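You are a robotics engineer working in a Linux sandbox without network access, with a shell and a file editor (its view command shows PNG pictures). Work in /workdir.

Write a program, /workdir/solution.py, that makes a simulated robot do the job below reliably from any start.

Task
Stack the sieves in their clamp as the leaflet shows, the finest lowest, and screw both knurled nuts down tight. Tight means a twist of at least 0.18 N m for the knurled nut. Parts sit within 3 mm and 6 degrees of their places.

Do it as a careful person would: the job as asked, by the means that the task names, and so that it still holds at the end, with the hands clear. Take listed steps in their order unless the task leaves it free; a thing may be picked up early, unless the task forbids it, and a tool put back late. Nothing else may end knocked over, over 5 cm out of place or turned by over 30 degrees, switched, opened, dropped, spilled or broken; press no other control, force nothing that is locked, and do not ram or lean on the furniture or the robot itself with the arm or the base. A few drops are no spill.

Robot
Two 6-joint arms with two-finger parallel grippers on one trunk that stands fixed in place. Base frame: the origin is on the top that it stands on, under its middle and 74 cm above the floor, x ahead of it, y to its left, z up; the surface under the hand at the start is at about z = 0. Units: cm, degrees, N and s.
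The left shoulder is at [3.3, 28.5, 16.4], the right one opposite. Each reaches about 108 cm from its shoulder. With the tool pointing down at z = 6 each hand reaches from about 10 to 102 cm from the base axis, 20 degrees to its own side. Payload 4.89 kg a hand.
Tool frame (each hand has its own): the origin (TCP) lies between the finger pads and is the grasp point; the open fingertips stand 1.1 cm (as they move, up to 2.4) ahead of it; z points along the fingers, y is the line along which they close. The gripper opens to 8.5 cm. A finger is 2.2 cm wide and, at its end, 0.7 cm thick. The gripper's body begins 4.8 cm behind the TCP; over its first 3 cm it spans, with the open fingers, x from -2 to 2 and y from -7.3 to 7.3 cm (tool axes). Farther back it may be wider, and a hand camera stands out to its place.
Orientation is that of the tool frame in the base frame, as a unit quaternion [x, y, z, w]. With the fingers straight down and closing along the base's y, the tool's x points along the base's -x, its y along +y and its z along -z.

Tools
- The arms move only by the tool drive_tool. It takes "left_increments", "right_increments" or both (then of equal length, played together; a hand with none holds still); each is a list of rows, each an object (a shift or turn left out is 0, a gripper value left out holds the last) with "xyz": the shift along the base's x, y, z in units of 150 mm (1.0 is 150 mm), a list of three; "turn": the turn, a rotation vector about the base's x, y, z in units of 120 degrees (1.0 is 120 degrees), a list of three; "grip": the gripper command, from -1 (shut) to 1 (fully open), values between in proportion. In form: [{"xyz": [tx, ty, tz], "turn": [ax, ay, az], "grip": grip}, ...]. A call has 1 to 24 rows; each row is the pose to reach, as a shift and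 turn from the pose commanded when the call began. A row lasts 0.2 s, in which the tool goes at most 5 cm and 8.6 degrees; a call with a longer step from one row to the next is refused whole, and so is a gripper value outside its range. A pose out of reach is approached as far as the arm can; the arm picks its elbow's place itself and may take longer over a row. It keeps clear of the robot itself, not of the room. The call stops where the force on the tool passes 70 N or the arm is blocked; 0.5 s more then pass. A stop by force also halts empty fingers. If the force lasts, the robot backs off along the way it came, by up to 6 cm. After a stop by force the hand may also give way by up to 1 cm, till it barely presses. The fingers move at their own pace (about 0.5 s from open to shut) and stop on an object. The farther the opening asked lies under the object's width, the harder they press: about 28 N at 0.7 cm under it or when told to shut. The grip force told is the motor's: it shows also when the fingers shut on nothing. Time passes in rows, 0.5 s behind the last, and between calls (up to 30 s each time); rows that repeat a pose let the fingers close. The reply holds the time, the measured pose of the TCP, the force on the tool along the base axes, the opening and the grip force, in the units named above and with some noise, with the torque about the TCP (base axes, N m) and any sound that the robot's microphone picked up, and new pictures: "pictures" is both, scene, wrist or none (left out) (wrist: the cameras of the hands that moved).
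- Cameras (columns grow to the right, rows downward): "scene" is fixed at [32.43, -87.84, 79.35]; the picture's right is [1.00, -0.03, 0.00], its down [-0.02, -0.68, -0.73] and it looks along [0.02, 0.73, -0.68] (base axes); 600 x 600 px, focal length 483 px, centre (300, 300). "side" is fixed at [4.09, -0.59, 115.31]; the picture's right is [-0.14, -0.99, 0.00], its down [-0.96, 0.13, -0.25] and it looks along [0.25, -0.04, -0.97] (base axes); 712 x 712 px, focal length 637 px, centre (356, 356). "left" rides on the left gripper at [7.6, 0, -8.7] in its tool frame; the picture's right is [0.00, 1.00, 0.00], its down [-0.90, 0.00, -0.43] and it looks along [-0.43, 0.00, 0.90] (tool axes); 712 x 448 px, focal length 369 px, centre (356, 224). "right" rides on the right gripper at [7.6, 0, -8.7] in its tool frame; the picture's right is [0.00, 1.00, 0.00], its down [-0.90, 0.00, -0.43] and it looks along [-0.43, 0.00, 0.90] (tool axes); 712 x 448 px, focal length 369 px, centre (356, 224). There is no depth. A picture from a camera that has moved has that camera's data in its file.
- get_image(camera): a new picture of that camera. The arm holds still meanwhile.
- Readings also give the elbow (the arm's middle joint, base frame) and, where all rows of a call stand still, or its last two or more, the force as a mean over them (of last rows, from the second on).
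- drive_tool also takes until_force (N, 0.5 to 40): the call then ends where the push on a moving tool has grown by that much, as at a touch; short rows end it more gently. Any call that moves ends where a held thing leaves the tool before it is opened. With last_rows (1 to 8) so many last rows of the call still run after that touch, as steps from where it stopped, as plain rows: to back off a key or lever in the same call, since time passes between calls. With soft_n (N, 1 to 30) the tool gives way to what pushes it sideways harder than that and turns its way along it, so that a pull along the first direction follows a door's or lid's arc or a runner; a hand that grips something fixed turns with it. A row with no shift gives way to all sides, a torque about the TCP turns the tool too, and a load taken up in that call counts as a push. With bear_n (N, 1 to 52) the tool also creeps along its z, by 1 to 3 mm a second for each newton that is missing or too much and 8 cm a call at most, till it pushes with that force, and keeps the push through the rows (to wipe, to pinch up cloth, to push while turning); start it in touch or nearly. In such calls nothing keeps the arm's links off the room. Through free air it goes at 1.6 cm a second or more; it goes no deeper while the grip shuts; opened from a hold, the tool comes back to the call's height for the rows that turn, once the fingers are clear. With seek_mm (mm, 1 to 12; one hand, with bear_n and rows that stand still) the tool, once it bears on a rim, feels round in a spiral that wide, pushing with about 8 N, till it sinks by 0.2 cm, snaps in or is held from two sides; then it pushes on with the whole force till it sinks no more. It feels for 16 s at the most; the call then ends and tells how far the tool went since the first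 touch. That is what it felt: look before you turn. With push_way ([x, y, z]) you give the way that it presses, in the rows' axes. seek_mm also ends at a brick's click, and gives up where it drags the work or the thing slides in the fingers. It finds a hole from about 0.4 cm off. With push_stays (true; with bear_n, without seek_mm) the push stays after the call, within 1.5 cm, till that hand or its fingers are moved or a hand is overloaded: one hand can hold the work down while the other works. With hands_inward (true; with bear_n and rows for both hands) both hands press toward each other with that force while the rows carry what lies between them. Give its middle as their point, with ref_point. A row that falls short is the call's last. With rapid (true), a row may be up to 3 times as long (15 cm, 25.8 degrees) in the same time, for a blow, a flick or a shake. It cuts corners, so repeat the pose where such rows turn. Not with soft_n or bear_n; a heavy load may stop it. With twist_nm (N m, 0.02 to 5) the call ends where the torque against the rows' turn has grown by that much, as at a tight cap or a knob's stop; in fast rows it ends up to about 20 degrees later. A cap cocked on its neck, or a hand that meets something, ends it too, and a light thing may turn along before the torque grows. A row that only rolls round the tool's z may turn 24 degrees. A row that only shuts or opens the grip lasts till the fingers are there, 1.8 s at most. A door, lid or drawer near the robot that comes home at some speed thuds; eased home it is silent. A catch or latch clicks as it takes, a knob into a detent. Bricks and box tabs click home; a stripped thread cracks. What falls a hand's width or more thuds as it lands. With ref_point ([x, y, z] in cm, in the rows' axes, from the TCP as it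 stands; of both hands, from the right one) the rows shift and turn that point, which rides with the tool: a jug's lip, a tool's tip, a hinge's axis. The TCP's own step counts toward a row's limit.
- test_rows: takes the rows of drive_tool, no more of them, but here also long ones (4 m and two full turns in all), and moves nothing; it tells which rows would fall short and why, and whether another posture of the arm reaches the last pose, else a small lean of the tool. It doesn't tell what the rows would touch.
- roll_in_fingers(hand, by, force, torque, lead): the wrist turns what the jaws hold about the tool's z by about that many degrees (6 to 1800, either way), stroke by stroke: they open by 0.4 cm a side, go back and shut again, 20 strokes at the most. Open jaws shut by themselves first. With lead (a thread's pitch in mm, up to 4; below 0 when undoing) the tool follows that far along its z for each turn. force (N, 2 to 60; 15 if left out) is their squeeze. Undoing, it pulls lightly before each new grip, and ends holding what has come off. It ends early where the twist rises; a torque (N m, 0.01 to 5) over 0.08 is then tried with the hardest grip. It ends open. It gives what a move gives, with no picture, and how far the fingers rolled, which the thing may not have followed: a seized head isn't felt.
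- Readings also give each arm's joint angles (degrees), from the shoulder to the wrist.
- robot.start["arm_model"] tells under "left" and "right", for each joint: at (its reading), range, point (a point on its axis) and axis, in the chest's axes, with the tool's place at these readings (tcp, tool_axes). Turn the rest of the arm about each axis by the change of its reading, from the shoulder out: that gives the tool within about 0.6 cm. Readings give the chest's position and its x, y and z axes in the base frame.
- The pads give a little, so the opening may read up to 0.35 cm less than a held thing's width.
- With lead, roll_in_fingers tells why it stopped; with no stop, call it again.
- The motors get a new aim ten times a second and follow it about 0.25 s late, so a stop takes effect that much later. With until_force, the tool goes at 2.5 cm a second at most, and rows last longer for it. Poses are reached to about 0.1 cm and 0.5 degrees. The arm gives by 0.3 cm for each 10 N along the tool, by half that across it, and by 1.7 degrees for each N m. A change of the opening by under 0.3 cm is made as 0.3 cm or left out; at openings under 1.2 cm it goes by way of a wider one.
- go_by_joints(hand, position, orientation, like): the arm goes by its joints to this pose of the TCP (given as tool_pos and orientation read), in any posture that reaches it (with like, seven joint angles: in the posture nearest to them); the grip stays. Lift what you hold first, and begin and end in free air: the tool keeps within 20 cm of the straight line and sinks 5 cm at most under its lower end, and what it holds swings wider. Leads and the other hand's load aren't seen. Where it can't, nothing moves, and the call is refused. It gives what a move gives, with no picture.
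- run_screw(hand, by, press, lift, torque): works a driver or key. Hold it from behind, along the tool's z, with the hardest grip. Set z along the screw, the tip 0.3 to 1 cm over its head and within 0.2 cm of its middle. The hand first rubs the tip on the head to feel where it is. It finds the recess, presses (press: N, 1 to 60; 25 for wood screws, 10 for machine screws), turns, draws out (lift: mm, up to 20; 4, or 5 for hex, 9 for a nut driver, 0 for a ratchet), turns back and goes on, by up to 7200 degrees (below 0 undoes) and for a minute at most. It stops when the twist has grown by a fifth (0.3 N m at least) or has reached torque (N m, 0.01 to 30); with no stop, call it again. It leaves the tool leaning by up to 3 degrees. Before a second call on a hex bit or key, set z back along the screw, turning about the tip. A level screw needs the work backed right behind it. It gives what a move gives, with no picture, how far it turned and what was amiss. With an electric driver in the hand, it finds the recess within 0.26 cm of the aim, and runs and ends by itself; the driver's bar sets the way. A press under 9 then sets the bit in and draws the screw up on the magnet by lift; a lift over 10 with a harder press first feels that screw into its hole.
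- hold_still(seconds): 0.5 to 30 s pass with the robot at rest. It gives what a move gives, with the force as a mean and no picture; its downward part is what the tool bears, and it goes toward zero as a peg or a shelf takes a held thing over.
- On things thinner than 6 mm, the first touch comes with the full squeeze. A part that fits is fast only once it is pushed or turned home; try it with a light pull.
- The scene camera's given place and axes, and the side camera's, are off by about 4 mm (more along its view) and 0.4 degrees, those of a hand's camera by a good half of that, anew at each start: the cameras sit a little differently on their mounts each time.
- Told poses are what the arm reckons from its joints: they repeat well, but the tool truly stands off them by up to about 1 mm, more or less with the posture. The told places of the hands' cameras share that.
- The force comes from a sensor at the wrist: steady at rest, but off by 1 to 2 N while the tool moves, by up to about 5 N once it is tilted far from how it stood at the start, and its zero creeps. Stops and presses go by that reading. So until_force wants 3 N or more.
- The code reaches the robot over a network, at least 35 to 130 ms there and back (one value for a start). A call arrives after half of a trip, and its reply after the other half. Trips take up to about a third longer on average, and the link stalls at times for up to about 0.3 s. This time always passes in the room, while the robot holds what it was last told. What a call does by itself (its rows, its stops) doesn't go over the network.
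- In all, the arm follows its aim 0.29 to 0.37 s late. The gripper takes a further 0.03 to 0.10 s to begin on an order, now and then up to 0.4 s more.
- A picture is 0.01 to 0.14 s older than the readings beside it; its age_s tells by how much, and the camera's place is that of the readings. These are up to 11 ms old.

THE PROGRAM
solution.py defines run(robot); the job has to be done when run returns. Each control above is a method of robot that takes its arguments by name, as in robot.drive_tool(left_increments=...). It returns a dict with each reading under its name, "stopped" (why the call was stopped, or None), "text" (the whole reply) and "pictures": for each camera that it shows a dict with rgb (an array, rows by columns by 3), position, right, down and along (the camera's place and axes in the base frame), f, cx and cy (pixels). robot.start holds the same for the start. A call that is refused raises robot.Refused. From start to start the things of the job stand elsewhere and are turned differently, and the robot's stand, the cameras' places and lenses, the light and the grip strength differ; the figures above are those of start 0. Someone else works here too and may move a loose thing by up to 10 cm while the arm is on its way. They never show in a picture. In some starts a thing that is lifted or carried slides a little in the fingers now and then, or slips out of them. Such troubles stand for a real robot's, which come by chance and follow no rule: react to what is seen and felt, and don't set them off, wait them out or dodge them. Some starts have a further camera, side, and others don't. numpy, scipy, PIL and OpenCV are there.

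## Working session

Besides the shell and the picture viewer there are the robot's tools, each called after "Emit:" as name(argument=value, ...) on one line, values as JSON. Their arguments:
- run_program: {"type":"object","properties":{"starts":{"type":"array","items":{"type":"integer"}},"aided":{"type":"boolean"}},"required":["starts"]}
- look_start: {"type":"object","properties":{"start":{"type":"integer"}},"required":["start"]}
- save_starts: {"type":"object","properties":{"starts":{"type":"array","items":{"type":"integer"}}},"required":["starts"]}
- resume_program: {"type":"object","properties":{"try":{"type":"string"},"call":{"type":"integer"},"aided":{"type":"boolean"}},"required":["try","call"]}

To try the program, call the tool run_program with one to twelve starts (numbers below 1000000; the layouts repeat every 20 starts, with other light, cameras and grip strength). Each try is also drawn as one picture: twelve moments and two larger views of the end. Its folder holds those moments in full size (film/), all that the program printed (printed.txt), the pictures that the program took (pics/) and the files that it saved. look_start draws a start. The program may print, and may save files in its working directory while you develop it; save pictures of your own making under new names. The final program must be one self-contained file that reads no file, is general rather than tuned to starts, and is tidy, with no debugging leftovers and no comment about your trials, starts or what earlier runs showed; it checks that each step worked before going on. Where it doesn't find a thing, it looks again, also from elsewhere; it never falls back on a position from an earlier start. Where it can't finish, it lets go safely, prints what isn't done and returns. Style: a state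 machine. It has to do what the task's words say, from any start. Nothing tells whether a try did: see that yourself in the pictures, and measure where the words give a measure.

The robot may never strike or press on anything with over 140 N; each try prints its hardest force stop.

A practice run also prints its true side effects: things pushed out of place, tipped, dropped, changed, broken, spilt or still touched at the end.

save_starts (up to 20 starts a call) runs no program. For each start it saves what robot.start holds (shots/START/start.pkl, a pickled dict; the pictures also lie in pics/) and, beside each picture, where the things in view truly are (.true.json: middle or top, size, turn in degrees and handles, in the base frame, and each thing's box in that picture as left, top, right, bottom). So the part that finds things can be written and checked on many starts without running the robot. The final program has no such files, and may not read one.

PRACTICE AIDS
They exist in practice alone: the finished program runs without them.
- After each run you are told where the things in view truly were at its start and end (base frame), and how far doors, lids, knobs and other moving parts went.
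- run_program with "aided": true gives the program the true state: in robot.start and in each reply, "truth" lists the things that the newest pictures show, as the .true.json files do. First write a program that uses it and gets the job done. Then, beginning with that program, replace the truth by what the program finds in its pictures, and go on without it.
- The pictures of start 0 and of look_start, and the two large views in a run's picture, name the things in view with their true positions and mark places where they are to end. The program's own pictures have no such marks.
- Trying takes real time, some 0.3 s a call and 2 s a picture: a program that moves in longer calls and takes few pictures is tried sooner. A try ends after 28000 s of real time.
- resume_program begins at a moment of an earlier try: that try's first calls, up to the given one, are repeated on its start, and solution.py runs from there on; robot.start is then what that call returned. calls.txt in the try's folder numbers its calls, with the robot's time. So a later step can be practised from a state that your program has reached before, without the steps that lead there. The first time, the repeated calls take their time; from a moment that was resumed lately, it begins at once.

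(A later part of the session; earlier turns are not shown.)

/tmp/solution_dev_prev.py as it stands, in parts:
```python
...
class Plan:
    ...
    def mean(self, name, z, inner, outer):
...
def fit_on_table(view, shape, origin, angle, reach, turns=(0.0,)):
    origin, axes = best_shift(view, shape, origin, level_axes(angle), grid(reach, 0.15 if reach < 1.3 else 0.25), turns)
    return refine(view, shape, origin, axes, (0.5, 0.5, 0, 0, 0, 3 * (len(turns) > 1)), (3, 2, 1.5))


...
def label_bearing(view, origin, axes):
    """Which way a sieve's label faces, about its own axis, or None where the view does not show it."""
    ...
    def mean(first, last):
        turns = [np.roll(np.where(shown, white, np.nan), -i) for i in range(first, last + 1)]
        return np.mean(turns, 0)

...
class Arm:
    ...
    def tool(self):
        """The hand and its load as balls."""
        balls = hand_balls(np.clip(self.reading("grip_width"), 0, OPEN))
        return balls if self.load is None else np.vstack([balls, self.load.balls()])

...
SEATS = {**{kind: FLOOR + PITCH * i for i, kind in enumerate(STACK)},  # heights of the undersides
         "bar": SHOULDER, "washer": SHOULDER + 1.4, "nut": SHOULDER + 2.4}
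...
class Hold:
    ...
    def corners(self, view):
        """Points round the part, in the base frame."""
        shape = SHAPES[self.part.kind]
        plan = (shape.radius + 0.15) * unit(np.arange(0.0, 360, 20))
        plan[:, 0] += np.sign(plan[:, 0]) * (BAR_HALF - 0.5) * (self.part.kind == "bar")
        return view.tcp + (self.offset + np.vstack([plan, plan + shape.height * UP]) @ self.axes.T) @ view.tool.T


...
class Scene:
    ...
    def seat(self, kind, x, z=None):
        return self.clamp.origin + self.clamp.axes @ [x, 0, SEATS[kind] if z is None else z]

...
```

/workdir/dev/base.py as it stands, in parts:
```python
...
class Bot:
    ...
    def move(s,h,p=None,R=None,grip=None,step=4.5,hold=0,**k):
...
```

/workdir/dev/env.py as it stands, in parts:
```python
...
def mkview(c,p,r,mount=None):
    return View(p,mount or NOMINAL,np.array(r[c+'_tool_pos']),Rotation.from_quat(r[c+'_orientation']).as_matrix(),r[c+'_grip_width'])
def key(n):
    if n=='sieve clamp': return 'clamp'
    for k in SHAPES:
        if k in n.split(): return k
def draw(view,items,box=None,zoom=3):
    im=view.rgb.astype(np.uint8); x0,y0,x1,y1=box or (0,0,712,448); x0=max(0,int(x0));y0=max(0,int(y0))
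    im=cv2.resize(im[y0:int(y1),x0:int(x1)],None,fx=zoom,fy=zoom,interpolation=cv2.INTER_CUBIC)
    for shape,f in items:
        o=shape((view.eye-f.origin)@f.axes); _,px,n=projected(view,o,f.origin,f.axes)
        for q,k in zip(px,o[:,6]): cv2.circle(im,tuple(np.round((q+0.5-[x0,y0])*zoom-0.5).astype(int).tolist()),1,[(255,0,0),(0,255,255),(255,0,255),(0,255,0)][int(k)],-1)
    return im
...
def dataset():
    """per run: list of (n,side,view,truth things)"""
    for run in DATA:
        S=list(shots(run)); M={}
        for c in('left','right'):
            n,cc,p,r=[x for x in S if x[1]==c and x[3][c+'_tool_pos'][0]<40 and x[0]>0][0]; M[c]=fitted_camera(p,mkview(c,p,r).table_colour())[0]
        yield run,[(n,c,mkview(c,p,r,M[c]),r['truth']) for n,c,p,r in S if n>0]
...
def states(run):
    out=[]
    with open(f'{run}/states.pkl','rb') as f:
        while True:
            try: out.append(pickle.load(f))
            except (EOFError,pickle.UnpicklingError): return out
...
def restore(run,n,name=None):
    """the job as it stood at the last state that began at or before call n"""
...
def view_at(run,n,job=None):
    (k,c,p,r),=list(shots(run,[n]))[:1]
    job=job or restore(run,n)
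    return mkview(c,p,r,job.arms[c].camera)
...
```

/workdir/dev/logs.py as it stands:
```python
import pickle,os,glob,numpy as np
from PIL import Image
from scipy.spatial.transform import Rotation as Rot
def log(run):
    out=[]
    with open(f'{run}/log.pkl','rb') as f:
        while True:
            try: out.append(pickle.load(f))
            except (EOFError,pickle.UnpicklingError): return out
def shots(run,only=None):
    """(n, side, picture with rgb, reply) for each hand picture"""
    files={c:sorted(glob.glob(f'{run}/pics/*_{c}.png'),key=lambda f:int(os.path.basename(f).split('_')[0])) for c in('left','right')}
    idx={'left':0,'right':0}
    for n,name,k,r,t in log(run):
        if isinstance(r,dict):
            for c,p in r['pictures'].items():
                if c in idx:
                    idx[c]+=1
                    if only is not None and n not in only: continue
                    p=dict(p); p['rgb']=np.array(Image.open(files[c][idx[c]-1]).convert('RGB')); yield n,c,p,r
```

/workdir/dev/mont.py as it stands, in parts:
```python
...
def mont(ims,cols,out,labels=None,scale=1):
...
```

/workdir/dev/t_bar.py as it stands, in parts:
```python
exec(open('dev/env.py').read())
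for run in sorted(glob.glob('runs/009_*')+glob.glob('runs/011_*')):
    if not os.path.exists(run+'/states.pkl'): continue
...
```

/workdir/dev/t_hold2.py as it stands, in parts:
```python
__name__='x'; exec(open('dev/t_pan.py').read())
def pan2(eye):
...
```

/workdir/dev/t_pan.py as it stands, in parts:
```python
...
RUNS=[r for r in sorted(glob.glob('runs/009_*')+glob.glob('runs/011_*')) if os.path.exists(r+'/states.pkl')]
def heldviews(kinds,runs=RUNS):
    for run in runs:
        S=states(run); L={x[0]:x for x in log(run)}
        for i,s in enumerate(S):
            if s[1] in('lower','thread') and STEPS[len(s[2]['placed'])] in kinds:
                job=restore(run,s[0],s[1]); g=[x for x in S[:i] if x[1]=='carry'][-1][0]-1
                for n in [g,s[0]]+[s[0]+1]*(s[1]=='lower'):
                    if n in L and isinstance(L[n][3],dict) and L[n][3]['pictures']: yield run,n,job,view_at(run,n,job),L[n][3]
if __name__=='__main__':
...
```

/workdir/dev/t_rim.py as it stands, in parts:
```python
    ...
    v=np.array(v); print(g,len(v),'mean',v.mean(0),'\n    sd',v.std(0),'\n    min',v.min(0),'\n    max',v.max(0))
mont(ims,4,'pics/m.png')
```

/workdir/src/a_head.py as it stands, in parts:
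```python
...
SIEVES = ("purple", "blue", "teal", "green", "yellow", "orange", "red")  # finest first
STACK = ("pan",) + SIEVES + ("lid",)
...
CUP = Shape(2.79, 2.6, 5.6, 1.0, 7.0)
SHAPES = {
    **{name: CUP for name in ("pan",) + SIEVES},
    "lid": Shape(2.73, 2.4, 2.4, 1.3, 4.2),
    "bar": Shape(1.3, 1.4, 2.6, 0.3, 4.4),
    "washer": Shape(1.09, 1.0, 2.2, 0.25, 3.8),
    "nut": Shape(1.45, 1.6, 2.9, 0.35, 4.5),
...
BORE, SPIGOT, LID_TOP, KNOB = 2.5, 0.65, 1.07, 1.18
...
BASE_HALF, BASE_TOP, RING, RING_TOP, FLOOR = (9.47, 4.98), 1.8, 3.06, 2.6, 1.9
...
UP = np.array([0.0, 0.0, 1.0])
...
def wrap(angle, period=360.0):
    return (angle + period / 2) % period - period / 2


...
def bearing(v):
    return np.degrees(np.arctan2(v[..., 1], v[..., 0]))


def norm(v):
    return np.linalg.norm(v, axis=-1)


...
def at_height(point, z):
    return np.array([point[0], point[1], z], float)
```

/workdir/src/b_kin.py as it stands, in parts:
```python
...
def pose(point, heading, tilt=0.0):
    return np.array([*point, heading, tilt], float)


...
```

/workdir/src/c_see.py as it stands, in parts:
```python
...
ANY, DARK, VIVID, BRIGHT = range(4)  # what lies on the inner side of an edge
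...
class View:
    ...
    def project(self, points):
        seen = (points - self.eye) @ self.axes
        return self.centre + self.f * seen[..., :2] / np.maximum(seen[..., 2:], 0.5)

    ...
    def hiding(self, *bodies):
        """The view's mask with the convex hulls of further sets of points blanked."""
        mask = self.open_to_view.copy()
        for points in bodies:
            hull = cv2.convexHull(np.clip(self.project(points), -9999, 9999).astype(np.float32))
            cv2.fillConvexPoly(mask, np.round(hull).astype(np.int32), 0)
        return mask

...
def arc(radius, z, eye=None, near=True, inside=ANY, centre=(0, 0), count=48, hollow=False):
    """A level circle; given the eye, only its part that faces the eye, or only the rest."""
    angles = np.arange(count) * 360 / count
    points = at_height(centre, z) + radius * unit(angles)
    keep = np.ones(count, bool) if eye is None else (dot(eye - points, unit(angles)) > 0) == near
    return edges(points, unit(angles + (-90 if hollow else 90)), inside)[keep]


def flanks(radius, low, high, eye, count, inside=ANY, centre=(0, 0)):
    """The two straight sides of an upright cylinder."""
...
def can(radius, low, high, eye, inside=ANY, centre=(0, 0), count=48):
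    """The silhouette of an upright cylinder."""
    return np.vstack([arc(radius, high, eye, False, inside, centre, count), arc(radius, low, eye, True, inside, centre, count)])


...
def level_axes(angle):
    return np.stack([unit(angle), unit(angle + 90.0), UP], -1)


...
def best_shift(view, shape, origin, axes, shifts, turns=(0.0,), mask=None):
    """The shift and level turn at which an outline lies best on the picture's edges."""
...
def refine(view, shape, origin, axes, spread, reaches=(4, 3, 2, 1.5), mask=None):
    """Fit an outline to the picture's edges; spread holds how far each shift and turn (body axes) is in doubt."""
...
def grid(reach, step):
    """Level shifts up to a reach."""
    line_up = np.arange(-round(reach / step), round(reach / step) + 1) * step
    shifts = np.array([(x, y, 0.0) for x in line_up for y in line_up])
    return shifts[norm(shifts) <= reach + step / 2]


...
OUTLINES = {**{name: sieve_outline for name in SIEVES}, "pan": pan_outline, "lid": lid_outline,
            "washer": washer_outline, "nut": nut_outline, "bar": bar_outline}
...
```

```bash
cd /workdir; cat > dev/t_rim2.py <<'EOF'
__name__='x'; exec(open('dev/t_pan.py').read())
R={}
def ring2(eye): return np.vstack([can(RING, BASE_TOP, RING_TOP, eye, DARK,count=96),arc(BORE, RING_TOP, eye, True, DARK, hollow=True)])
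def rimA(eye): return np.vstack([arc(CUP.radius, CUP.height, eye, False, VIVID, count=72), arc(CUP.radius,SPIGOT,eye,True,ANY,count=72), arc(BORE, CUP.height, 9 * eye, True, VIVID, count=72, hollow=True)])
def rimB(eye): return np.vstack([arc(CUP.radius, CUP.height, eye, False, VIVID, count=72), flanks(CUP.radius,SPIGOT+0.2,CUP.height-0.2,eye,8,VIVID), arc(BORE, CUP.height, 9 * eye, True, VIVID, count=96, hollow=True)])
def rimC(eye): return np.vstack([rimA(eye), flanks(CUP.radius,SPIGOT+0.2,CUP.height-0.2,eye,8,VIVID)])
for run in RUNS:
    S=states(run); L={x[0]:x for x in log(run)}
    for i,s in enumerate(S[:-1]):
        n=s[0]+1
        if s[1]!='lower' or not L[n][3]['pictures'] or L[n][3]['stopped']: continue
        job=restore(run,s[0],'lower'); v=view_at(run,n,job); sc=job.scene; kind=job.move.part.kind; k=STACK.index(kind); h=job.move.arm.load
        below=STACK[k-1] if k else 'clamp'; T=[t for t in L[n][3]['truth'] if key(t['name'])==below]; H=[t for t in L[n][3]['truth'] if key(t['name'])==kind]
        if not T or not H: continue
        ho=v.tcp+v.tool@h.offset; bias=ho-H[0]['centre']; true=at_height(np.array(T[0]['centre'])+bias,0)
        guess=sc.seat(kind,0,SEATS[below] if k else 0); mask=v.hiding(h.corners(v))
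        Tm=level_axes(job.move.arm.pose()[3]); g='ring' if k==0 else 'pan' if k==1 else 'sieve'
        whole=S[i+1][2]['clamp']; w=whole['origin']+whole['axes']@[0,0,SEATS[kind]]
        R.setdefault((g,'carry'),[]).append([*((guess-true)@Tm)[:2],0,0]); R.setdefault((g,'whole'),[]).append([*((w-true)@Tm)[:2],0,0])
        for nm,shape in ({'ring':ring2,'ring0':ring_outline} if k==0 else {'pan':pan_outline} if k==1 else dict(s=sieve_outline,A=rimA,B=rimB,C=rimC)).items():
            o,_=best_shift(v,shape,guess,np.eye(3),grid(0.3,0.05),mask=mask); f=refine(v,shape,o,np.eye(3),(0.2,0.2,0,0,0,0),(2,1.5),mask)
            R.setdefault((g,nm),[]).append([*((f.origin-true)@Tm)[:2],f.in_view,f.found])
            R.setdefault((g,nm+'avg'),[]).append([*(((f.origin+guess)/2-true)@Tm)[:2],f.in_view,f.found])
for g,v in R.items():
    v=np.array(v); print(g,len(v),'mean',v.mean(0),'sd',v.std(0),'max',abs(v[:,:2]).max(0),'min',v[:,2:].min(0))
EOF
time python dev/t_rim2.py
```

```text
('ring', 'carry') 17 mean [ 0.04 -0.01  0.    0.  ] sd [0.09 0.07 0.   0.  ] max [0.18 0.14] min [0. 0.]
('ring', 'whole') 17 mean [-0.03 -0.01  0.    0.  ] sd [0.06 0.05 0.   0.  ] max [0.13 0.1 ] min [0. 0.]
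('ring', 'ring') 17 mean [ 0.04 -0.    0.45  0.87] sd [0.04 0.05 0.03 0.07] max [0.12 0.13] min [0.4  0.76]
('ring', 'ringavg') 17 mean [ 0.04 -0.01  0.45  0.87] sd [0.06 0.06 0.03 0.07] max [0.12 0.11] min [0.4  0.76]
('ring', 'ring0') 17 mean [ 0.02 -0.01  0.31  0.84] sd [0.05 0.05 0.03 0.08] max [0.11 0.13] min [0.27 0.69]
('ring', 'ring0avg') 17 mean [ 0.03 -0.01  0.31  0.84] sd [0.06 0.06 0.03 0.08] max [0.12 0.11] min [0.27 0.69]
('pan', 'carry') 19 mean [-0.03  0.01  0.    0.  ] sd [0.13 0.07 0.   0.  ] max [0.24 0.21] min [0. 0.]
('pan', 'whole') 19 mean [-0.08  0.01  0.    0.  ] sd [0.08 0.06 0.   0.  ] max [0.23 0.19] min [0. 0.]
('pan', 'pan') 19 mean [-0.    0.    0.27  0.99] sd [0.04 0.05 0.01 0.02] max [0.07 0.09] min [0.25 0.95]
('pan', 'panavg') 19 mean [-0.02  0.01  0.27  0.99] sd [0.08 0.06 0.01 0.02] max [0.14 0.15] min [0.25 0.95]
('sieve', 'carry') 80 mean [0.03 0.   0.   0.  ] sd [0.09 0.07 0.   0.  ] max [0.24 0.19] min [0. 0.]
('sieve', 'whole') 80 mean [-0.01  0.    0.    0.  ] sd [0.08 0.07 0.   0.  ] max [0.22 0.17] min [0. 0.]
('sieve', 's') 80 mean [-0.04  0.    0.42  0.56] sd [0.07 0.07 0.04 0.24] max [0.29 0.15] min [0.33 0.2 ]
('sieve', 'savg') 80 mean [-0.01  0.    0.42  0.56] sd [0.07 0.06 0.04 0.24] max [0.23 0.14] min [0.33 0.2 ]
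('sieve', 'A') 80 mean [-0.   0.   0.4  0.8] sd [0.06 0.05 0.04 0.09] max [0.22 0.12] min [0.29 0.41]
('sieve', 'Aavg') 80 mean [0.01 0.   0.4  0.8 ] sd [0.07 0.06 0.04 0.09] max [0.22 0.13] min [0.29 0.41]
('sieve', 'B') 80 mean [-0.01  0.01  0.33  0.88] sd [0.05 0.04 0.06 0.08] max [0.22 0.11] min [0.17 0.6 ]
('sieve', 'Bavg') 80 mean [0.01 0.01 0.33 0.88] sd [0.07 0.05 0.06 0.08] max [0.23 0.13] min [0.17 0.6 ]
('sieve', 'C') 80 mean [0.   0.01 0.46 0.78] sd [0.06 0.04 0.05 0.09] max [0.22 0.11] min [0.34 0.32]
('sieve', 'Cavg') 80 mean [0.01 0.   0.46 0.78] sd [0.07 0.05 0.05 0.09] max [0.23 0.13] min [0.34 0.32]
real	0m15.619s
user	0m15.031s
sys	0m0.546s
```

```bash
cd /workdir; time timeout 560 python dev/t_surv.py 2>&1 | grep -v "^    " | cut -c1-150
```

```text
_start1 [] maxerr 0.30 minmerit 0.54 leaf [0.09 0.36] -0.5 5.1
_start2 [] maxerr 0.44 minmerit 0.58 leaf [ 0.34 -0.19] 0.0 4.8
_start3 [] maxerr 0.25 minmerit 0.59 leaf [-0.25  0.75] -1.5 4.7
_start8 [] maxerr 0.18 minmerit 0.53 leaf [0.17 1.14] -0.5 4.9
start24 [] maxerr 0.21 minmerit 0.60 leaf [0.05 0.15] 0.5 4.9
start25 ['pan'] maxerr 0.28 minmerit 0.59 leaf [ 0.09 -0.14] 0.5 4.8
Traceback (most recent call last):
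  File "/workdir/dev/t_surv.py", line 14, in <module>
  File "/workdir/src/g_plan.py", line 112, in next_move
ValueError: min() iterable argument is empty
real	1m0.974s
user	0m58.803s
sys	0m0.988s
```

```bash
cd /workdir; cat > dev/t_far.py <<'EOF'
exec(open('dev/env.py').read())
def panA(eye): return can(CUP.radius, SPIGOT, CUP.height, eye, count=60)
def panB(eye): return np.vstack([can(CUP.radius, SPIGOT, CUP.height, eye, count=60), arc(BORE,CUP.height,count=60)])
def views():
    for run,V in dataset():
        for n,c,v,T in V: yield run,n,v,T
    for run in sorted(glob.glob('runs/011_*')):
        if not os.path.exists(run+'/states.pkl'): continue
        S=states(run)
        if len(S)<3: continue
        job=restore(run,S[2][0])
        for n,c,p,r in shots(run,range(1,S[2][0]+1)): yield run,n,mkview(c,p,r,job.arms[c].camera),r['truth']
R={}
for run,n,v,T in views():
    for kind,shapes in (('pan',dict(new=pan_outline,A=panA,B=panB)),('bar',dict(new=bar_outline))):
      for t in T:
        if key(t['name'])!=kind or t['centre'][2]>2: continue
        o=at_height(t['centre'],0); px=v.project(o)
        if not(15<px[0]<697 and 15<px[1]<433): continue
        d=norm(v.eye-o); row=[]
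        for nm,sh in shapes.items():
            f=fit_on_table(v,sh,o+[0.4,-0.3,0],0.0,1.8) if kind=='pan' else fit_on_table(v,sh,o,float(t['yaw']),0.3,(-1,0,1))
            if f.in_view>0.5: R.setdefault((kind,'far' if d>30 else 'near',nm),[]).append([norm(f.origin-o),f.found])
for k,v in sorted(R.items()):
    v=np.array(v); print(k,len(v),'err q',np.quantile(v[:,0],[.5,.9,1]),'found q',np.quantile(v[:,1],[0,.05,.1,.25,.5]))
EOF
time python dev/t_far.py
```

```text
('bar', 'far', 'new') 119 err q [0.13 0.26 0.46] found q [0.55 0.69 0.74 0.79 0.88]
('bar', 'near', 'new') 17 err q [0.07 0.11 0.13] found q [0.84 0.86 0.91 0.95 0.99]
('pan', 'far', 'A') 94 err q [0.36 0.64 1.32] found q [0.37 0.39 0.42 0.45 0.5 ]
('pan', 'far', 'B') 96 err q [0.25 0.47 0.61] found q [0.33 0.41 0.42 0.45 0.51]
('pan', 'far', 'new') 91 err q [0.15 0.36 1.54] found q [0.22 0.29 0.32 0.43 0.48]
('pan', 'near', 'A') 16 err q [0.35 0.39 0.44] found q [0.35 0.39 0.42 0.48 0.51]
('pan', 'near', 'B') 17 err q [0.08 0.17 0.39] found q [0.38 0.4  0.44 0.54 0.7 ]
('pan', 'near', 'new') 16 err q [0.1  0.16 0.2 ] found q [0.27 0.29 0.29 0.38 0.52]
real	0m17.437s
user	0m16.542s
sys	0m0.776s
```

```bash
cd /workdir; cat > dev/t_far2.py <<'EOF'
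__name__='x'; src=open('dev/t_far.py').read(); exec(src[:src.index('R={}')])
ims=[];lab=[];far=[];flab=[]
for run,n,v,T in views():
    for t in T:
        if key(t['name'])!='pan' or t['centre'][2]>2: continue
        o=at_height(t['centre'],0); px=v.project(o+1.3*UP)
        if not(15<px[0]<697 and 15<px[1]<433): continue
        d=norm(v.eye-o); f=fit_on_table(v,pan_outline,o+[0.4,-0.3,0],0.0,1.8)
        if f.in_view<0.5 or (f.found>0.4 and d>30) or f.found>0.55: continue
        r=v.f*4/d; im=draw(v,[(pan_outline,f)],(px[0]-r,px[1]-r,px[0]+r,px[1]+r),120/r)
        (ims if d<30 else far).append(im[:240,:240]); (lab if d<30 else flab).append(f'{run[-2:]} d{d:.0f} f{f.found:.2f}')
mont(ims[:10]+far[:10],5,'pics/m.png',lab[:10]+flab[:10])
EOF
python dev/t_far2.py
```

```text
(no output)
```

View /workdir/pics/m.png

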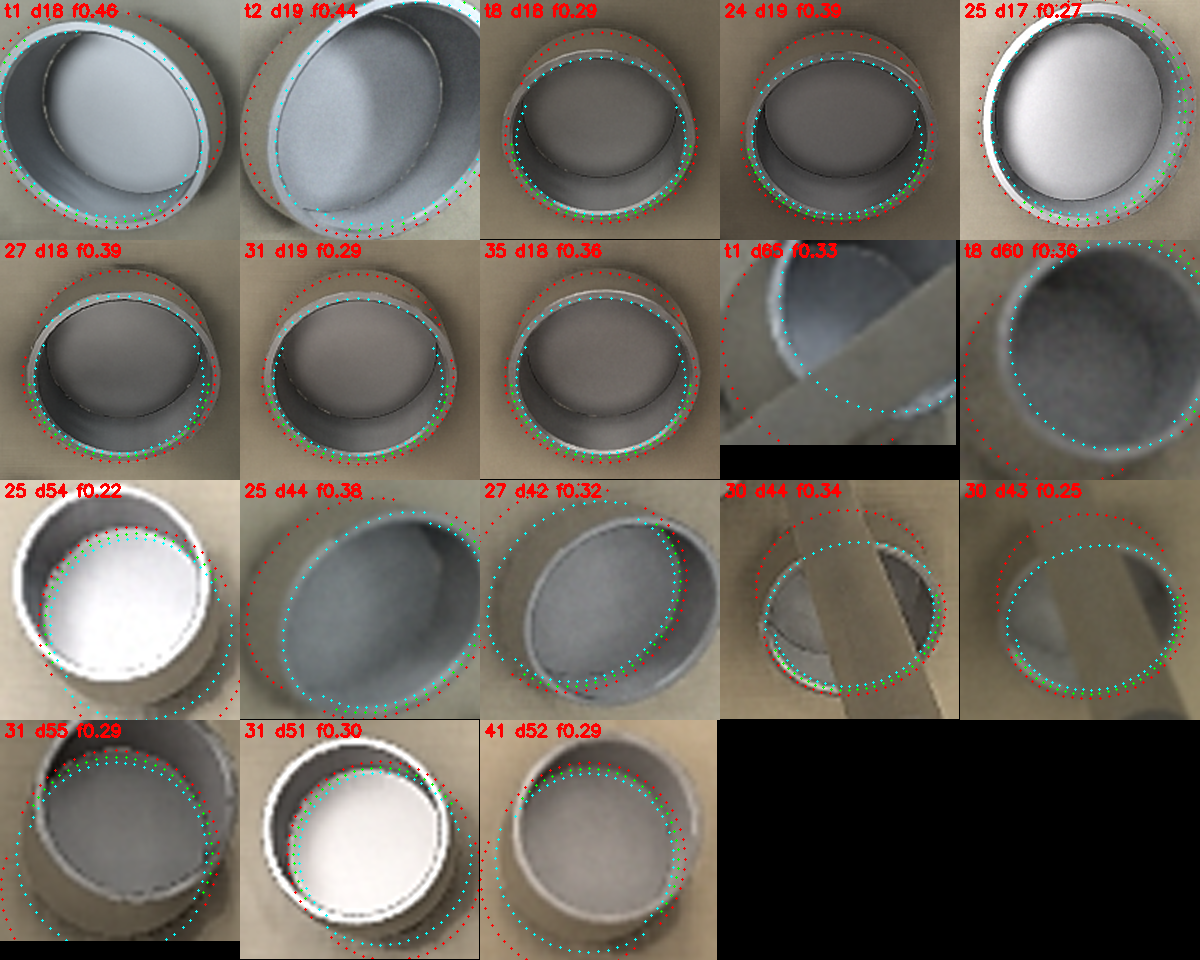

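```bash
cd /workdir; cat > dev/t_far3.py <<'EOF'
__name__='x'; src=open('dev/t_far.py').read(); exec(src[:src.index('R={}')])
H=CUP.height
def C(eye): return np.vstack([arc(2.79,H,count=60),arc(2.5,H,count=60)])
def D(eye): return np.vstack([arc(2.79,H,inside=BRIGHT,count=60),arc(2.48,H,inside=DARK,count=60)])
def E(eye): return np.vstack([arc(2.79,H,count=60),arc(2.48,H,inside=DARK,count=60)])
def F(eye):
    w=max(0.145,norm(eye)/369*1.3)
    return np.vstack([arc(2.63+w,H,count=60),arc(2.63-w,H,inside=DARK,count=60)])
def G(eye):
    w=max(0.145,norm(eye)/369*1.3)
    return np.vstack([arc(2.63+w,H,inside=BRIGHT,count=60),arc(2.63-w,H,inside=DARK,count=60)])
R={}
rng=np.random.default_rng(0)
for run,n,v,T in views():
      for t in T:
        if key(t['name'])!='pan' or t['centre'][2]>2: continue
        o=at_height(t['centre'],0); px=v.project(o)
        if not(15<px[0]<697 and 15<px[1]<433): continue
        d=norm(v.eye-o); e=rng.uniform(-.7,.7,3)*[1,1,0]
        for nm,sh in dict(C=C,D=D,E=E,F=F,G=G,now=pan_outline).items():
            f=fit_on_table(v,sh,o+e,0.0,1.8)
            if f.in_view>0.5: R.setdefault(('far' if d>30 else 'near',nm),[]).append([norm(f.origin-o),f.found])
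for run in sorted(glob.glob('runs/011_*')+glob.glob('runs/009_*')):
    if not os.path.exists(run+'/states.pkl'): continue
    S=states(run); L={x[0]:x for x in log(run)}
    for s in S:
        if s[1]=='grasp' and not s[2]['placed']:
            job=restore(run,s[0],'grasp')
            for n,tag in ((s[0],'hover'),(s[0]+1,'down'),(s[0]+3,'shut')):
                if n not in L or not L[n][3].get('pictures'): continue
                v=view_at(run,n,job); T=[t for t in L[n][3]['truth'] if key(t['name'])=='pan']
                if not T: continue
                o=at_height(T[0]['centre'],0); e=rng.uniform(-.7,.7,3)*[1,1,0]*(1 if tag=='hover' else 0.15)
                for nm,sh in dict(C=C,D=D,E=E,now=pan_outline).items():
                    f=fit_on_table(v,sh,o+e,0.0,1.8 if tag=='hover' else 0.45)
                    R.setdefault((tag,nm),[]).append([norm(f.origin-o),f.found])
for k,v in sorted(R.items()):
    v=np.array(v); print(k,len(v),'err q',np.quantile(v[:,0],[.5,.9,1]),'found q',np.quantile(v[:,1],[0,.05,.1,.25,.5]))
EOF
time python dev/t_far3.py
```

```text
('down', 'C') 18 err q [0.09 0.17 0.24] found q [0.63 0.66 0.67 0.68 0.73]
('down', 'D') 18 err q [0.08 0.16 0.27] found q [0.44 0.48 0.5  0.54 0.57]
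('down', 'E') 18 err q [0.08 0.15 0.26] found q [0.52 0.55 0.56 0.62 0.71]
('down', 'now') 18 err q [0.07 0.13 0.23] found q [0.49 0.53 0.55 0.63 0.78]
('far', 'C') 96 err q [0.18 0.39 0.64] found q [0.4  0.43 0.45 0.51 0.8 ]
('far', 'D') 96 err q [0.14 0.26 0.65] found q [0.45 0.52 0.57 0.68 0.81]
('far', 'E') 96 err q [0.13 0.26 0.64] found q [0.51 0.55 0.62 0.74 0.84]
('far', 'F') 96 err q [0.14 0.25 0.62] found q [0.44 0.51 0.53 0.67 0.78]
('far', 'G') 96 err q [0.14 0.25 0.61] found q [0.35 0.46 0.51 0.65 0.77]
('far', 'now') 92 err q [0.16 0.47 1.58] found q [0.17 0.24 0.3  0.4  0.48]
('hover', 'C') 18 err q [0.09 0.18 0.2 ] found q [0.51 0.54 0.58 0.67 0.75]
('hover', 'D') 18 err q [0.1  0.24 0.32] found q [0.33 0.34 0.35 0.4  0.51]
('hover', 'E') 18 err q [0.1  0.19 0.23] found q [0.38 0.4  0.41 0.51 0.64]
('hover', 'now') 18 err q [0.08 0.15 0.19] found q [0.3  0.31 0.36 0.57 0.63]
('near', 'C') 17 err q [0.07 0.11 0.28] found q [0.34 0.54 0.59 0.63 0.7 ]
('near', 'D') 17 err q [0.07 0.13 0.22] found q [0.33 0.35 0.35 0.38 0.55]
('near', 'E') 17 err q [0.07 0.14 0.22] found q [0.34 0.36 0.37 0.38 0.59]
('near', 'F') 17 err q [0.08 0.13 0.2 ] found q [0.33 0.35 0.38 0.45 0.6 ]
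('near', 'G') 17 err q [0.08 0.12 0.2 ] found q [0.32 0.33 0.37 0.45 0.57]
('near', 'now') 15 err q [0.1  0.17 0.21] found q [0.3  0.31 0.32 0.34 0.56]
('shut', 'C') 18 err q [0.08 0.14 0.26] found q [0.57 0.58 0.58 0.6  0.71]
('shut', 'D') 18 err q [0.06 0.13 0.27] found q [0.43 0.48 0.53 0.58 0.61]
('shut', 'E') 18 err q [0.08 0.14 0.26] found q [0.43 0.44 0.46 0.61 0.69]
('shut', 'now') 18 err q [0.05 0.15 0.23] found q [0.41 0.46 0.57 0.68 0.77]
real	0m23.631s
user	0m22.707s
sys	0m0.565s
```

```bash
cd /workdir; python - <<'EOF'
s=open('dev/t_far3.py').read()
s=s.replace("R={}\nrng","""def U(eye): return np.vstack([arc(2.79,H,count=60),arc(2.5,H,count=60),arc(2.71, H, 0.6 * eye, True, DARK, count=40),
                      arc(2.46, H, 0.6 * eye, False, DARK, count=40), arc(2.61, H, 9 * eye, False, BRIGHT, count=40)])
def W(eye): return np.vstack([arc(2.79,H,eye,False,count=60),arc(2.5,H,0.6*eye,True,count=60),arc(2.71, H, 0.6 * eye, True, DARK, count=40),arc(2.79,H,eye,True,count=60),
                      arc(2.46, H, 0.6 * eye, False, DARK, count=60)])
def X(eye): return np.vstack([arc(2.79,H,count=60),arc(2.5,H,0.6*eye,True,count=60),arc(2.46, H, 0.6 * eye, False, DARK, count=90)])
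R={}
rng""",1).replace("dict(C=C,D=D,E=E,F=F,G=G,now=pan_outline)","dict(C=C,E=E,U=U,W=W,X=X)").replace("dict(C=C,D=D,E=E,now=pan_outline)","dict(C=C,U=U,W=W,X=X,now=pan_outline)")
s=s.replace("R.setdefault((tag,nm),[]).append([norm(f.origin-o),f.found])","R.setdefault((tag,nm),[]).append([norm(f.origin-o),f.found,((f.origin-o)@v.tool)[0]])").replace("np.quantile(v[:,1],[0,.05,.1,.25,.5]))","np.quantile(v[:,1],[0,.05,.1,.25,.5]),v[:,2:].mean(0),v[:,2:].std(0))")
open('dev/t_far3.py','w').write(s)
EOF
python dev/t_far3.py
```

```text
('down', 'C') 18 err q [0.09 0.17 0.24] found q [0.63 0.66 0.67 0.68 0.73] [0.06] [0.08]
('down', 'U') 18 err q [0.09 0.15 0.23] found q [0.46 0.53 0.59 0.62 0.71] [0.04] [0.09]
('down', 'W') 18 err q [0.08 0.14 0.25] found q [0.5  0.53 0.58 0.66 0.78] [0.04] [0.08]
('down', 'X') 18 err q [0.08 0.15 0.25] found q [0.54 0.56 0.61 0.73 0.81] [0.04] [0.08]
('down', 'now') 18 err q [0.07 0.13 0.23] found q [0.49 0.53 0.55 0.63 0.78] [0.04] [0.07]
('far', 'C') 96 err q [0.18 0.39 0.64] found q [0.4  0.43 0.45 0.51 0.8 ] [] []
('far', 'E') 96 err q [0.13 0.26 0.64] found q [0.51 0.55 0.62 0.74 0.84] [] []
('far', 'U') 95 err q [0.13 0.28 0.63] found q [0.26 0.35 0.45 0.58 0.67] [] []
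('far', 'W') 96 err q [0.16 0.36 0.63] found q [0.31 0.36 0.38 0.57 0.71] [] []
('far', 'X') 95 err q [0.14 0.28 0.64] found q [0.34 0.48 0.57 0.7  0.84] [] []
('hover', 'C') 18 err q [0.09 0.18 0.2 ] found q [0.51 0.54 0.58 0.67 0.75] [0.06] [0.08]
('hover', 'U') 18 err q [0.09 0.18 0.19] found q [0.4  0.49 0.53 0.57 0.63] [0.04] [0.08]
('hover', 'W') 18 err q [0.09 0.17 0.19] found q [0.39 0.49 0.51 0.58 0.6 ] [0.04] [0.08]
('hover', 'X') 18 err q [0.09 0.17 0.2 ] found q [0.37 0.41 0.48 0.56 0.6 ] [0.04] [0.08]
('hover', 'now') 18 err q [0.08 0.15 0.19] found q [0.3  0.31 0.36 0.57 0.63] [0.] [0.08]
('near', 'C') 17 err q [0.07 0.11 0.28] found q [0.34 0.54 0.59 0.63 0.7 ] [] []
('near', 'E') 17 err q [0.07 0.14 0.22] found q [0.34 0.36 0.37 0.38 0.59] [] []
('near', 'U') 17 err q [0.06 0.11 0.17] found q [0.36 0.37 0.41 0.59 0.66] [] []
('near', 'W') 18 err q [0.05 0.11 0.16] found q [0.31 0.32 0.35 0.59 0.63] [] []
('near', 'X') 17 err q [0.05 0.12 0.16] found q [0.31 0.34 0.37 0.61 0.69] [] []
('shut', 'C') 18 err q [0.08 0.14 0.26] found q [0.57 0.58 0.58 0.6  0.71] [0.04] [0.09]
('shut', 'U') 18 err q [0.08 0.13 0.24] found q [0.45 0.52 0.56 0.63 0.7 ] [0.02] [0.09]
('shut', 'W') 18 err q [0.06 0.12 0.24] found q [0.58 0.64 0.66 0.69 0.79] [0.03] [0.08]
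('shut', 'X') 18 err q [0.07 0.14 0.24] found q [0.69 0.73 0.74 0.76 0.81] [0.02] [0.09]
('shut', 'now') 18 err q [0.05 0.15 0.23] found q [0.41 0.46 0.57 0.68 0.77] [0.03] [0.07]
```

```bash
cd /workdir; cat > dev/t_hold3.py <<'EOF'
__name__='x'; exec(open('dev/t_pan.py').read())
H=CUP.height
def C(eye): return np.vstack([arc(2.79,H,count=60),arc(2.5,H,count=60)])
def X(eye): return np.vstack([arc(2.79,H,count=60),arc(2.5,H,0.6*eye,True,count=60),arc(2.46, H, 0.6 * eye, False, DARK, count=90)])
def measure(view,outline,origin,axes,before):
    stay=refine(view,outline,origin,axes,(0.03,0.03,0,0,0,0),(2,1.5))
    slid=refine(view,outline,*best_shift(view,outline,origin,axes,np.arange(-1.0,0.6,0.04)[:,None]*UP),(0.03,0.03,0.3,0,0,0),(2,1.5))
    best=slid if norm(slid.origin-origin)>0.15 and slid.found>stay.found+0.05 else stay
    gen=False
    if best.found<before-0.25:
        shifts = grid(1.2, 0.1) @ np.array([axes[:, 0], axes[:, 2], axes[:, 1]])
        st=[best_shift(view, outline, origin, axes @ Rotation.from_euler("y", pitch, degrees=True).as_matrix(), shifts) for pitch in (0, -8, 8)]
        g=max((refine(view, outline, *s, (0.2, 0.05, 0.5, 0, 3, 0),(3,2,1.5)) for s in st), key=lambda f: f.found)
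        if g.found>best.found+0.15: best=g; gen=True
    return best,gen
R={}
for kinds in (['pan'],list(SIEVES),['lid'],['bar'],['washer'],['nut']):
  for run,n,job,v,r in heldviews(kinds):
    h=job.move.arm.load; kind=h.part.kind; T=[t for t in r['truth'] if key(t['name'])==kind]
    if not T: continue
    t=min(T,key=lambda t:norm(t['centre']-v.tcp)); to=np.array(t['centre'])-SHAPES[kind].height/2*UP
    O=dict(C=C,X=X,now=pan_outline) if kind=='pan' else dict(o=OUTLINES[kind])
    if to[2]<0.2:
        base={}
        for nm,sh in O.items():
            g=refine(v,sh,*best_shift(v,sh,at_height(v.tcp,0),level_axes(job.move.pick[3]),grid(0.3,0.05)),(0.2,0.2,0,0,0,0),(2,1.5))
            base[nm]=((g.origin-v.tcp)@v.tool,v.tool.T@g.axes,(to-v.tcp)@v.tool,g.found)
        continue
    for nm,sh in O.items():
        b=base[nm]; true=(to-v.tcp)@v.tool-b[2]; true=true*[0,0,1] if abs(true[2])>0.17 else true*0
        o,ax=v.tcp+v.tool@(b[0]+true),v.tool@b[1]
        for d in (0,0.2,0.3,0.45,0.6):
            f,gen=measure(v,sh,o+d*UP,ax,b[3]); e=(f.origin-o)@v.tool
            R.setdefault((kinds[0],nm,d),[]).append([e[0],e[2],gen,f.found])
for k,v in R.items():
    v=np.array(v); print(k,len(v),'x',np.round([v[:,0].mean(),v[:,0].std(),abs(v[:,0]).max()],2),'|z| q',np.quantile(abs(v[:,1]),[.5,.9,1]),'general',int(v[:,2].sum()),'found min %.2f'%v[:,3].min())
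EOF
time python dev/t_hold3.py
```

```text
('pan', 'C', 0) 34 x [0.   0.   0.01] |z| q [0. 0. 0.] general 0 found min 0.54
('pan', 'C', 0.2) 34 x [-0.    0.01  0.02] |z| q [0.02 0.05 0.06] general 0 found min 0.62
('pan', 'C', 0.3) 34 x [-0.    0.01  0.01] |z| q [0.02 0.03 0.05] general 0 found min 0.61
('pan', 'C', 0.45) 34 x [-0.    0.01  0.02] |z| q [0.02 0.05 0.07] general 0 found min 0.61
('pan', 'C', 0.6) 34 x [-0.    0.01  0.02] |z| q [0.02 0.05 0.06] general 0 found min 0.62
('pan', 'X', 0) 34 x [-0.    0.01  0.05] |z| q [0. 0. 0.] general 0 found min 0.58
('pan', 'X', 0.2) 34 x [0.01 0.02 0.03] |z| q [0.03 0.04 0.07] general 0 found min 0.75
('pan', 'X', 0.3) 34 x [0.01 0.02 0.03] |z| q [0.03 0.04 0.07] general 0 found min 0.75
('pan', 'X', 0.45) 34 x [0.01 0.02 0.03] |z| q [0.02 0.04 0.07] general 0 found min 0.75
('pan', 'X', 0.6) 34 x [0.01 0.02 0.03] |z| q [0.03 0.04 0.07] general 0 found min 0.75
('pan', 'now', 0) 34 x [-0.    0.01  0.03] |z| q [0. 0. 0.] general 0 found min 0.47
('pan', 'now', 0.2) 34 x [0.01 0.02 0.04] |z| q [0.02 0.07 0.2 ] general 4 found min 0.21
('pan', 'now', 0.3) 34 x [0.01 0.02 0.04] |z| q [0.02 0.06 0.12] general 0 found min 0.72
('pan', 'now', 0.45) 34 x [0.01 0.02 0.05] |z| q [0.02 0.06 0.12] general 0 found min 0.72
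('pan', 'now', 0.6) 34 x [0.01 0.02 0.05] |z| q [0.02 0.06 0.12] general 0 found min 0.72
('purple', 'o', 0) 180 x [0.   0.02 0.13] |z| q [0.   0.   0.21] general 4 found min 0.57
('purple', 'o', 0.2) 180 x [0.01 0.02 0.15] |z| q [0.02 0.05 0.23] general 20 found min 0.42
('purple', 'o', 0.3) 180 x [0.01 0.02 0.15] |z| q [0.02 0.06 0.22] general 1 found min 0.60
('purple', 'o', 0.45) 180 x [0.01 0.02 0.14] |z| q [0.02 0.06 0.22] general 1 found min 0.58
('purple', 'o', 0.6) 180 x [0.01 0.02 0.15] |z| q [0.02 0.06 0.22] general 1 found min 0.61
('lid', 'o', 0) 20 x [0.   0.   0.01] |z| q [0. 0. 0.] general 0 found min 0.83
('lid', 'o', 0.2) 20 x [0.   0.01 0.03] |z| q [0.01 0.03 0.04] general 0 found min 0.85
('lid', 'o', 0.3) 20 x [0.   0.01 0.03] |z| q [0.01 0.03 0.04] general 0 found min 0.83
('lid', 'o', 0.45) 20 x [0.   0.01 0.02] |z| q [0.01 0.03 0.04] general 0 found min 0.85
('lid', 'o', 0.6) 20 x [0.   0.01 0.03] |z| q [0.01 0.03 0.04] general 0 found min 0.85
('bar', 'o', 0) 10 x [-0.01  0.01  0.02] |z| q [0. 0. 0.] general 0 found min 0.69
('bar', 'o', 0.2) 10 x [-0.01  0.01  0.03] |z| q [0.2 0.2 0.2] general 1 found min 0.65
('bar', 'o', 0.3) 10 x [-0.    0.01  0.02] |z| q [0.07 0.11 0.3 ] general 0 found min 0.70
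('bar', 'o', 0.45) 10 x [-0.    0.01  0.02] |z| q [0.06 0.1  0.2 ] general 0 found min 0.73
('bar', 'o', 0.6) 10 x [-0.    0.01  0.02] |z| q [0.06 0.1  0.19] general 0 found min 0.68
('washer', 'o', 0) 16 x [0.   0.01 0.05] |z| q [0. 0. 0.] general 0 found min 0.93
('washer', 'o', 0.2) 16 x [0.   0.01 0.01] |z| q [0.01 0.02 0.05] general 0 found min 0.93
('washer', 'o', 0.3) 16 x [-0.    0.01  0.02] |z| q [0.01 0.02 0.05] general 0 found min 0.93
('washer', 'o', 0.45) 16 x [-0.    0.01  0.02] |z| q [0.01 0.02 0.05] general 0 found min 0.93
('washer', 'o', 0.6) 16 x [0.   0.01 0.01] |z| q [0.01 0.02 0.05] general 0 found min 0.93
('nut', 'o', 0) 16 x [0.   0.   0.01] |z| q [0. 0. 0.] general 0 found min 0.82
('nut', 'o', 0.2) 16 x [-0.    0.01  0.02] |z| q [0.02 0.02 0.03] general 0 found min 0.82
('nut', 'o', 0.3) 16 x [-0.    0.01  0.01] |z| q [0.02 0.03 0.03] general 0 found min 0.82
('nut', 'o', 0.45) 16 x [-0.    0.01  0.01] |z| q [0.01 0.02 0.03] general 0 found min 0.82
('nut', 'o', 0.6) 16 x [-0.    0.01  0.02] |z| q [0.02 0.02 0.03] general 0 found min 0.82
real	0m57.673s
user	0m55.641s
sys	0m1.535s
```

```bash
cd /workdir; cat > dev/t_pitch.py <<'EOF'
__name__='x'; exec(open('dev/t_pan.py').read())
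ims=[]
for run,n,job,v,r in heldviews(['bar']):
    h=job.move.arm.load; o=v.tcp+v.tool@h.offset; ax=v.tool@h.axes
    if o[2]<0.3:
        g=refine(v,bar_outline,*best_shift(v,bar_outline,at_height(v.tcp,0),level_axes(job.move.pick[3]),grid(0.3,0.05)),(0.2,0.2,0,0,0,0),(2,1.5))
        base=((g.origin-v.tcp)@v.tool,v.tool.T@g.axes)
    o,ax=v.tcp+v.tool@base[0],v.tool@base[1]; out=[]
    for p in (0,2,-2,4,-4):
        a=ax@Rotation.from_euler('y',p,degrees=True).as_matrix()
        f=refine(v,bar_outline,o,a,(0.03,0.03,0.03,0,3,0),(8,5,3,2,1.5))
        out.append(f'{np.degrees(np.arcsin((ax.T@f.axes)[2,0])):5.1f} f{f.found:.2f}')
    f=refine(v,bar_outline,o,ax,(0.1,0.1,0.5,0,3,1),(5,3,2,1.5))
    print(run[-2:],n,*out,'| free',(f.origin-o)@ax,round(np.degrees(np.arcsin((ax.T@f.axes)[2,0])),1),round(bearing((ax.T@f.axes)[:,0]),2),round(f.found,2))
    if len(ims)<4 and run[-2:] in('53','48'): ims.append(draw(v,[(bar_outline,f)],(156,0,556,448),1.2))
mont(ims,4,'pics/m.png')
EOF
python dev/t_pitch.py
```

```text
t2 165  -0.3 f0.73  -0.3 f0.73   0.0 f0.74  -0.8 f0.72   0.2 f0.75 | free [0.01 0.02 0.14] 0.5 0.24 0.97
t2 167   1.4 f0.81  -0.4 f0.68   1.5 f0.81  -1.1 f0.67   1.5 f0.80 | free [0.03 0.02 0.11] 0.6 0.3 0.89
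t3 154   0.6 f0.94   0.5 f0.94   0.6 f0.94   0.5 f0.94   0.6 f0.94 | free [ 0.01 -0.01  0.02] 0.6 -0.13 0.95
t3 156   0.5 f0.83   0.4 f0.83   0.5 f0.83   0.4 f0.83   0.5 f0.83 | free [ 0.04 -0.01 -0.04] 0.8 -0.13 0.84
t4 172   0.2 f0.91   0.2 f0.91   0.2 f0.91   0.2 f0.91   0.3 f0.91 | free [ 0.01  0.01 -0.01] 0.3 0.07 0.91
t4 174   0.3 f0.84   0.3 f0.86   0.3 f0.84  -0.1 f0.84  -0.0 f0.84 | free [-0.01  0.01  0.  ] 0.3 0.07 0.83
40 224   0.3 f0.92   0.3 f0.92   0.2 f0.92   0.2 f0.92   0.3 f0.92 | free [0.   0.   0.02] 0.2 0.01 0.92
40 227   0.1 f0.89   0.0 f0.90   0.1 f0.89  -0.1 f0.88   0.1 f0.89 | free [0.01 0.01 0.04] -0.1 0.06 0.88
42 200   0.7 f0.93   0.7 f0.94   0.7 f0.92   0.1 f0.91   0.7 f0.92 | free [-0.01  0.    0.11] 0.1 0.05 0.98
42 203   0.2 f0.81   0.1 f0.80   0.5 f0.87  -0.2 f0.79   1.2 f0.81 | free [0.03 0.   0.05] 0.4 0.04 0.86
45 206   0.1 f0.84   0.1 f0.85   0.1 f0.84   0.0 f0.86   0.1 f0.84 | free [ 0.   -0.02 -0.02] 0.2 -0.18 0.93
45 209  -0.3 f0.85  -0.3 f0.85  -0.3 f0.87  -0.3 f0.87   0.2 f0.82 | free [-0.01 -0.04  0.08] -0.7 -0.05 0.82
48 208   1.1 f0.82   1.2 f0.78   1.2 f0.78   0.6 f0.82   1.2 f0.81 | free [-0.08  0.01  0.16] -0.0 -0.11 0.94
48 211   1.2 f0.81   1.1 f0.83   1.2 f0.81   0.6 f0.83   1.2 f0.80 | free [-0.02  0.01 -0.04] 0.9 -0.09 0.79
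49 192   0.6 f0.84   0.6 f0.84   0.6 f0.83  -0.9 f0.79   0.7 f0.83 | free [0.01 0.01 0.04] 0.5 0.1 0.92
49 195   0.9 f0.77   0.9 f0.79   0.9 f0.78  -1.2 f0.69   0.9 f0.77 | free [ 0.04  0.02 -0.06] 1.2 0.08 0.86
52 206   0.4 f0.89   0.3 f0.89   0.3 f0.89   0.3 f0.90   0.4 f0.89 | free [0.01 0.01 0.01] 0.4 0.17 0.98
52 209   0.3 f0.81   0.3 f0.81   0.3 f0.81  -1.1 f0.72   0.4 f0.82 | free [0.01 0.   0.08] -0.2 0.28 0.91
53 280  -0.2 f0.83  -0.3 f0.78  -0.1 f0.82  -0.4 f0.78   5.6 f0.53 | free [ 0.01 -0.01  0.14] 0.5 -0.07 0.93
53 283   0.2 f0.73  -0.2 f0.78   0.4 f0.78  -0.7 f0.74   2.7 f0.59 | free [ 0.   -0.02 -0.06] -0.4 -0.14 0.72
```

View /workdir/pics/m.png

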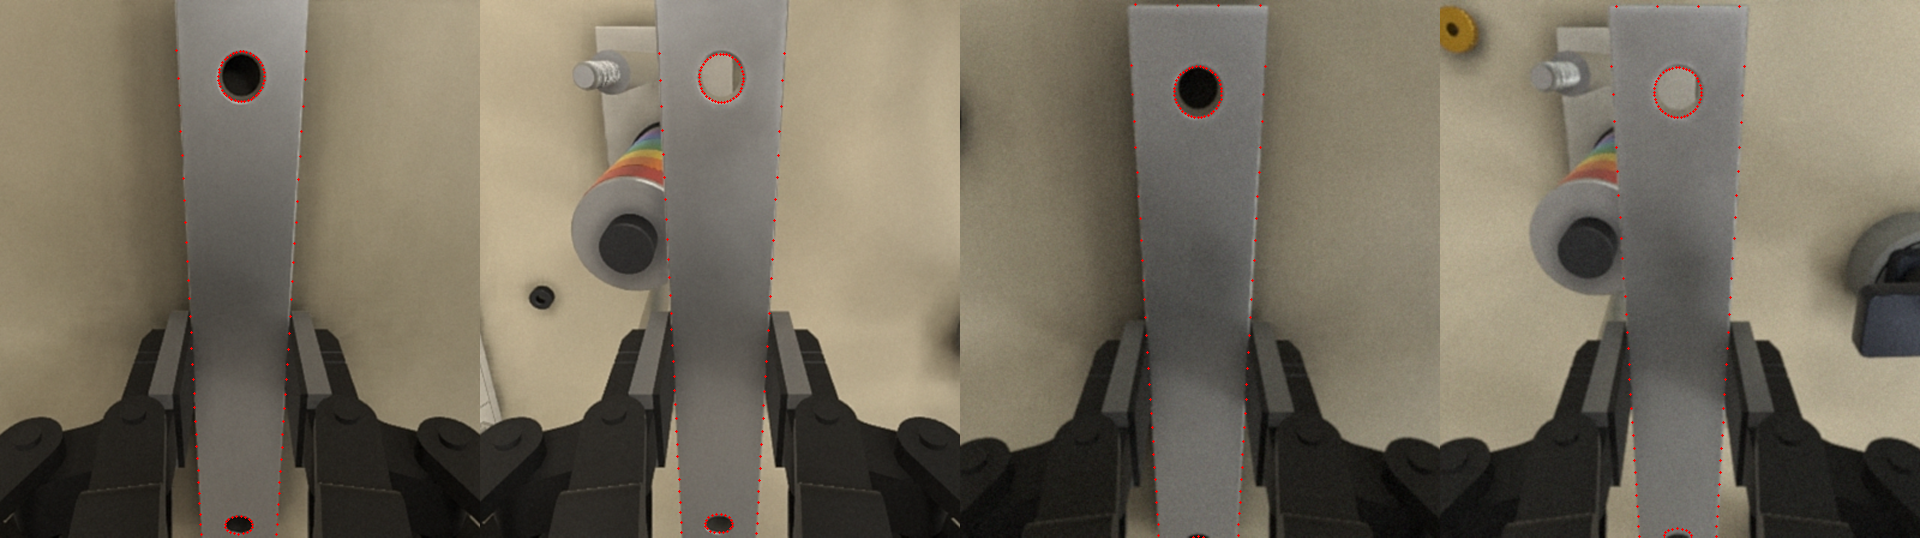

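```bash
cd /workdir; python - <<'EOF'
exec(open('dev/env.py').read())
for run in sorted(glob.glob('runs/0*')):
    if not os.path.exists(run+'/log.pkl'): continue
    try: L=log(run)
    except Exception as e: continue
    g=[x for x in L if len(x)==5 and x[1]=='get_image']
    if g: print(run,list(g[0][3].keys()),g[0][3]['text'][:300]); break
else: print('none')
EOF
grep -n "green" runs/011_start49/trace.txt | cut -c1-170; grep -n "a None" runs/011_start49/trace.txt | cut -c1-150 | head -8
```

```text
none
3:[12 17s]    take_stock missing [] washer:2.42 yellow:1.98 washer:1.96 orange:1.80 nut:1.67 red:1.62 nut:1.59 purple:1.52 green:1.48 lid:1.47 blue:1.41 pan:1.17 teal:1.0
52:[68 123s] APPROACH green 
53:[72 131s] APPROACH green 
54:[74 133s] APPROACH green 
55:[76 135s] APPROACH green 
56:[78 136s] APPROACH green 
57:[80 138s] GRASP green left pick [ 11.     6.77   2.99 230.     0.  ] place 0.0 214.40613521720712 part [11.    6.77  0.  ] None
59:[84 145s] CARRY green 
62:[86 149s] LOWER green 
66:[88 154s] RELEASE green 
8:[20 33s]    check_hold False [-0.04  0.    2.99] tilt -0.4 f0.59 a None w 5.61
11:[21 36s]    check_hold False [-0.04 -0.01  2.99] tilt -0.4 f0.59 a None w 5.61
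60:[86 149s]    check_hold False [ 0.03 -0.01  2.98] tilt -0.2 f0.89 a None w 5.61
63:[87 151s]    check_hold False [ 0.01 -0.01  2.98] tilt -0.2 f0.89 a None w 5.61
72:[101 181s]    check_hold False [-0.48 -0.    3.08] tilt -14.4 f0.91 a None w 5.61
120:[170 361s]    check_hold False [-0.62 -0.01  3.81] tilt -15.1 f0.61 a None w 2.35
126:[182 386s]    check_hold False [-0.05  0.    3.69] tilt -0.0 f0.89 a None w 2.35
129:[183 388s]    check_hold False [-0.05  0.    3.69] tilt -0.0 f0.89 a None w 2.35
```

```bash
cd /workdir; python - <<'EOF'
exec(open('dev/env.py').read())
run='runs/011_start49'; job=restore(run,80); ims=[];lab=[]
for n,c,p,r in shots(run,range(70,87)):
    v=mkview(c,p,r,job.arms[c].camera); t=[t for t in r['truth'] if key(t['name'])=='green']
    if not t: continue
    t=t[0]; o=np.array(t['centre'])-1.3*UP; px=v.project(o+UP); 
    im=draw(v,[],(px[0]-100,px[1]-100,px[0]+100,px[1]+100),1.9); ims.append(im)
    lab.append(f"{n} eye{bearing(v.eye-o):.0f} lab{wrap(t['yaw']-90):.0f} got{label_bearing(v,o,np.eye(3))}")
mont(ims,4,'pics/m.png',lab)
EOF
```

```text
(no output)
```

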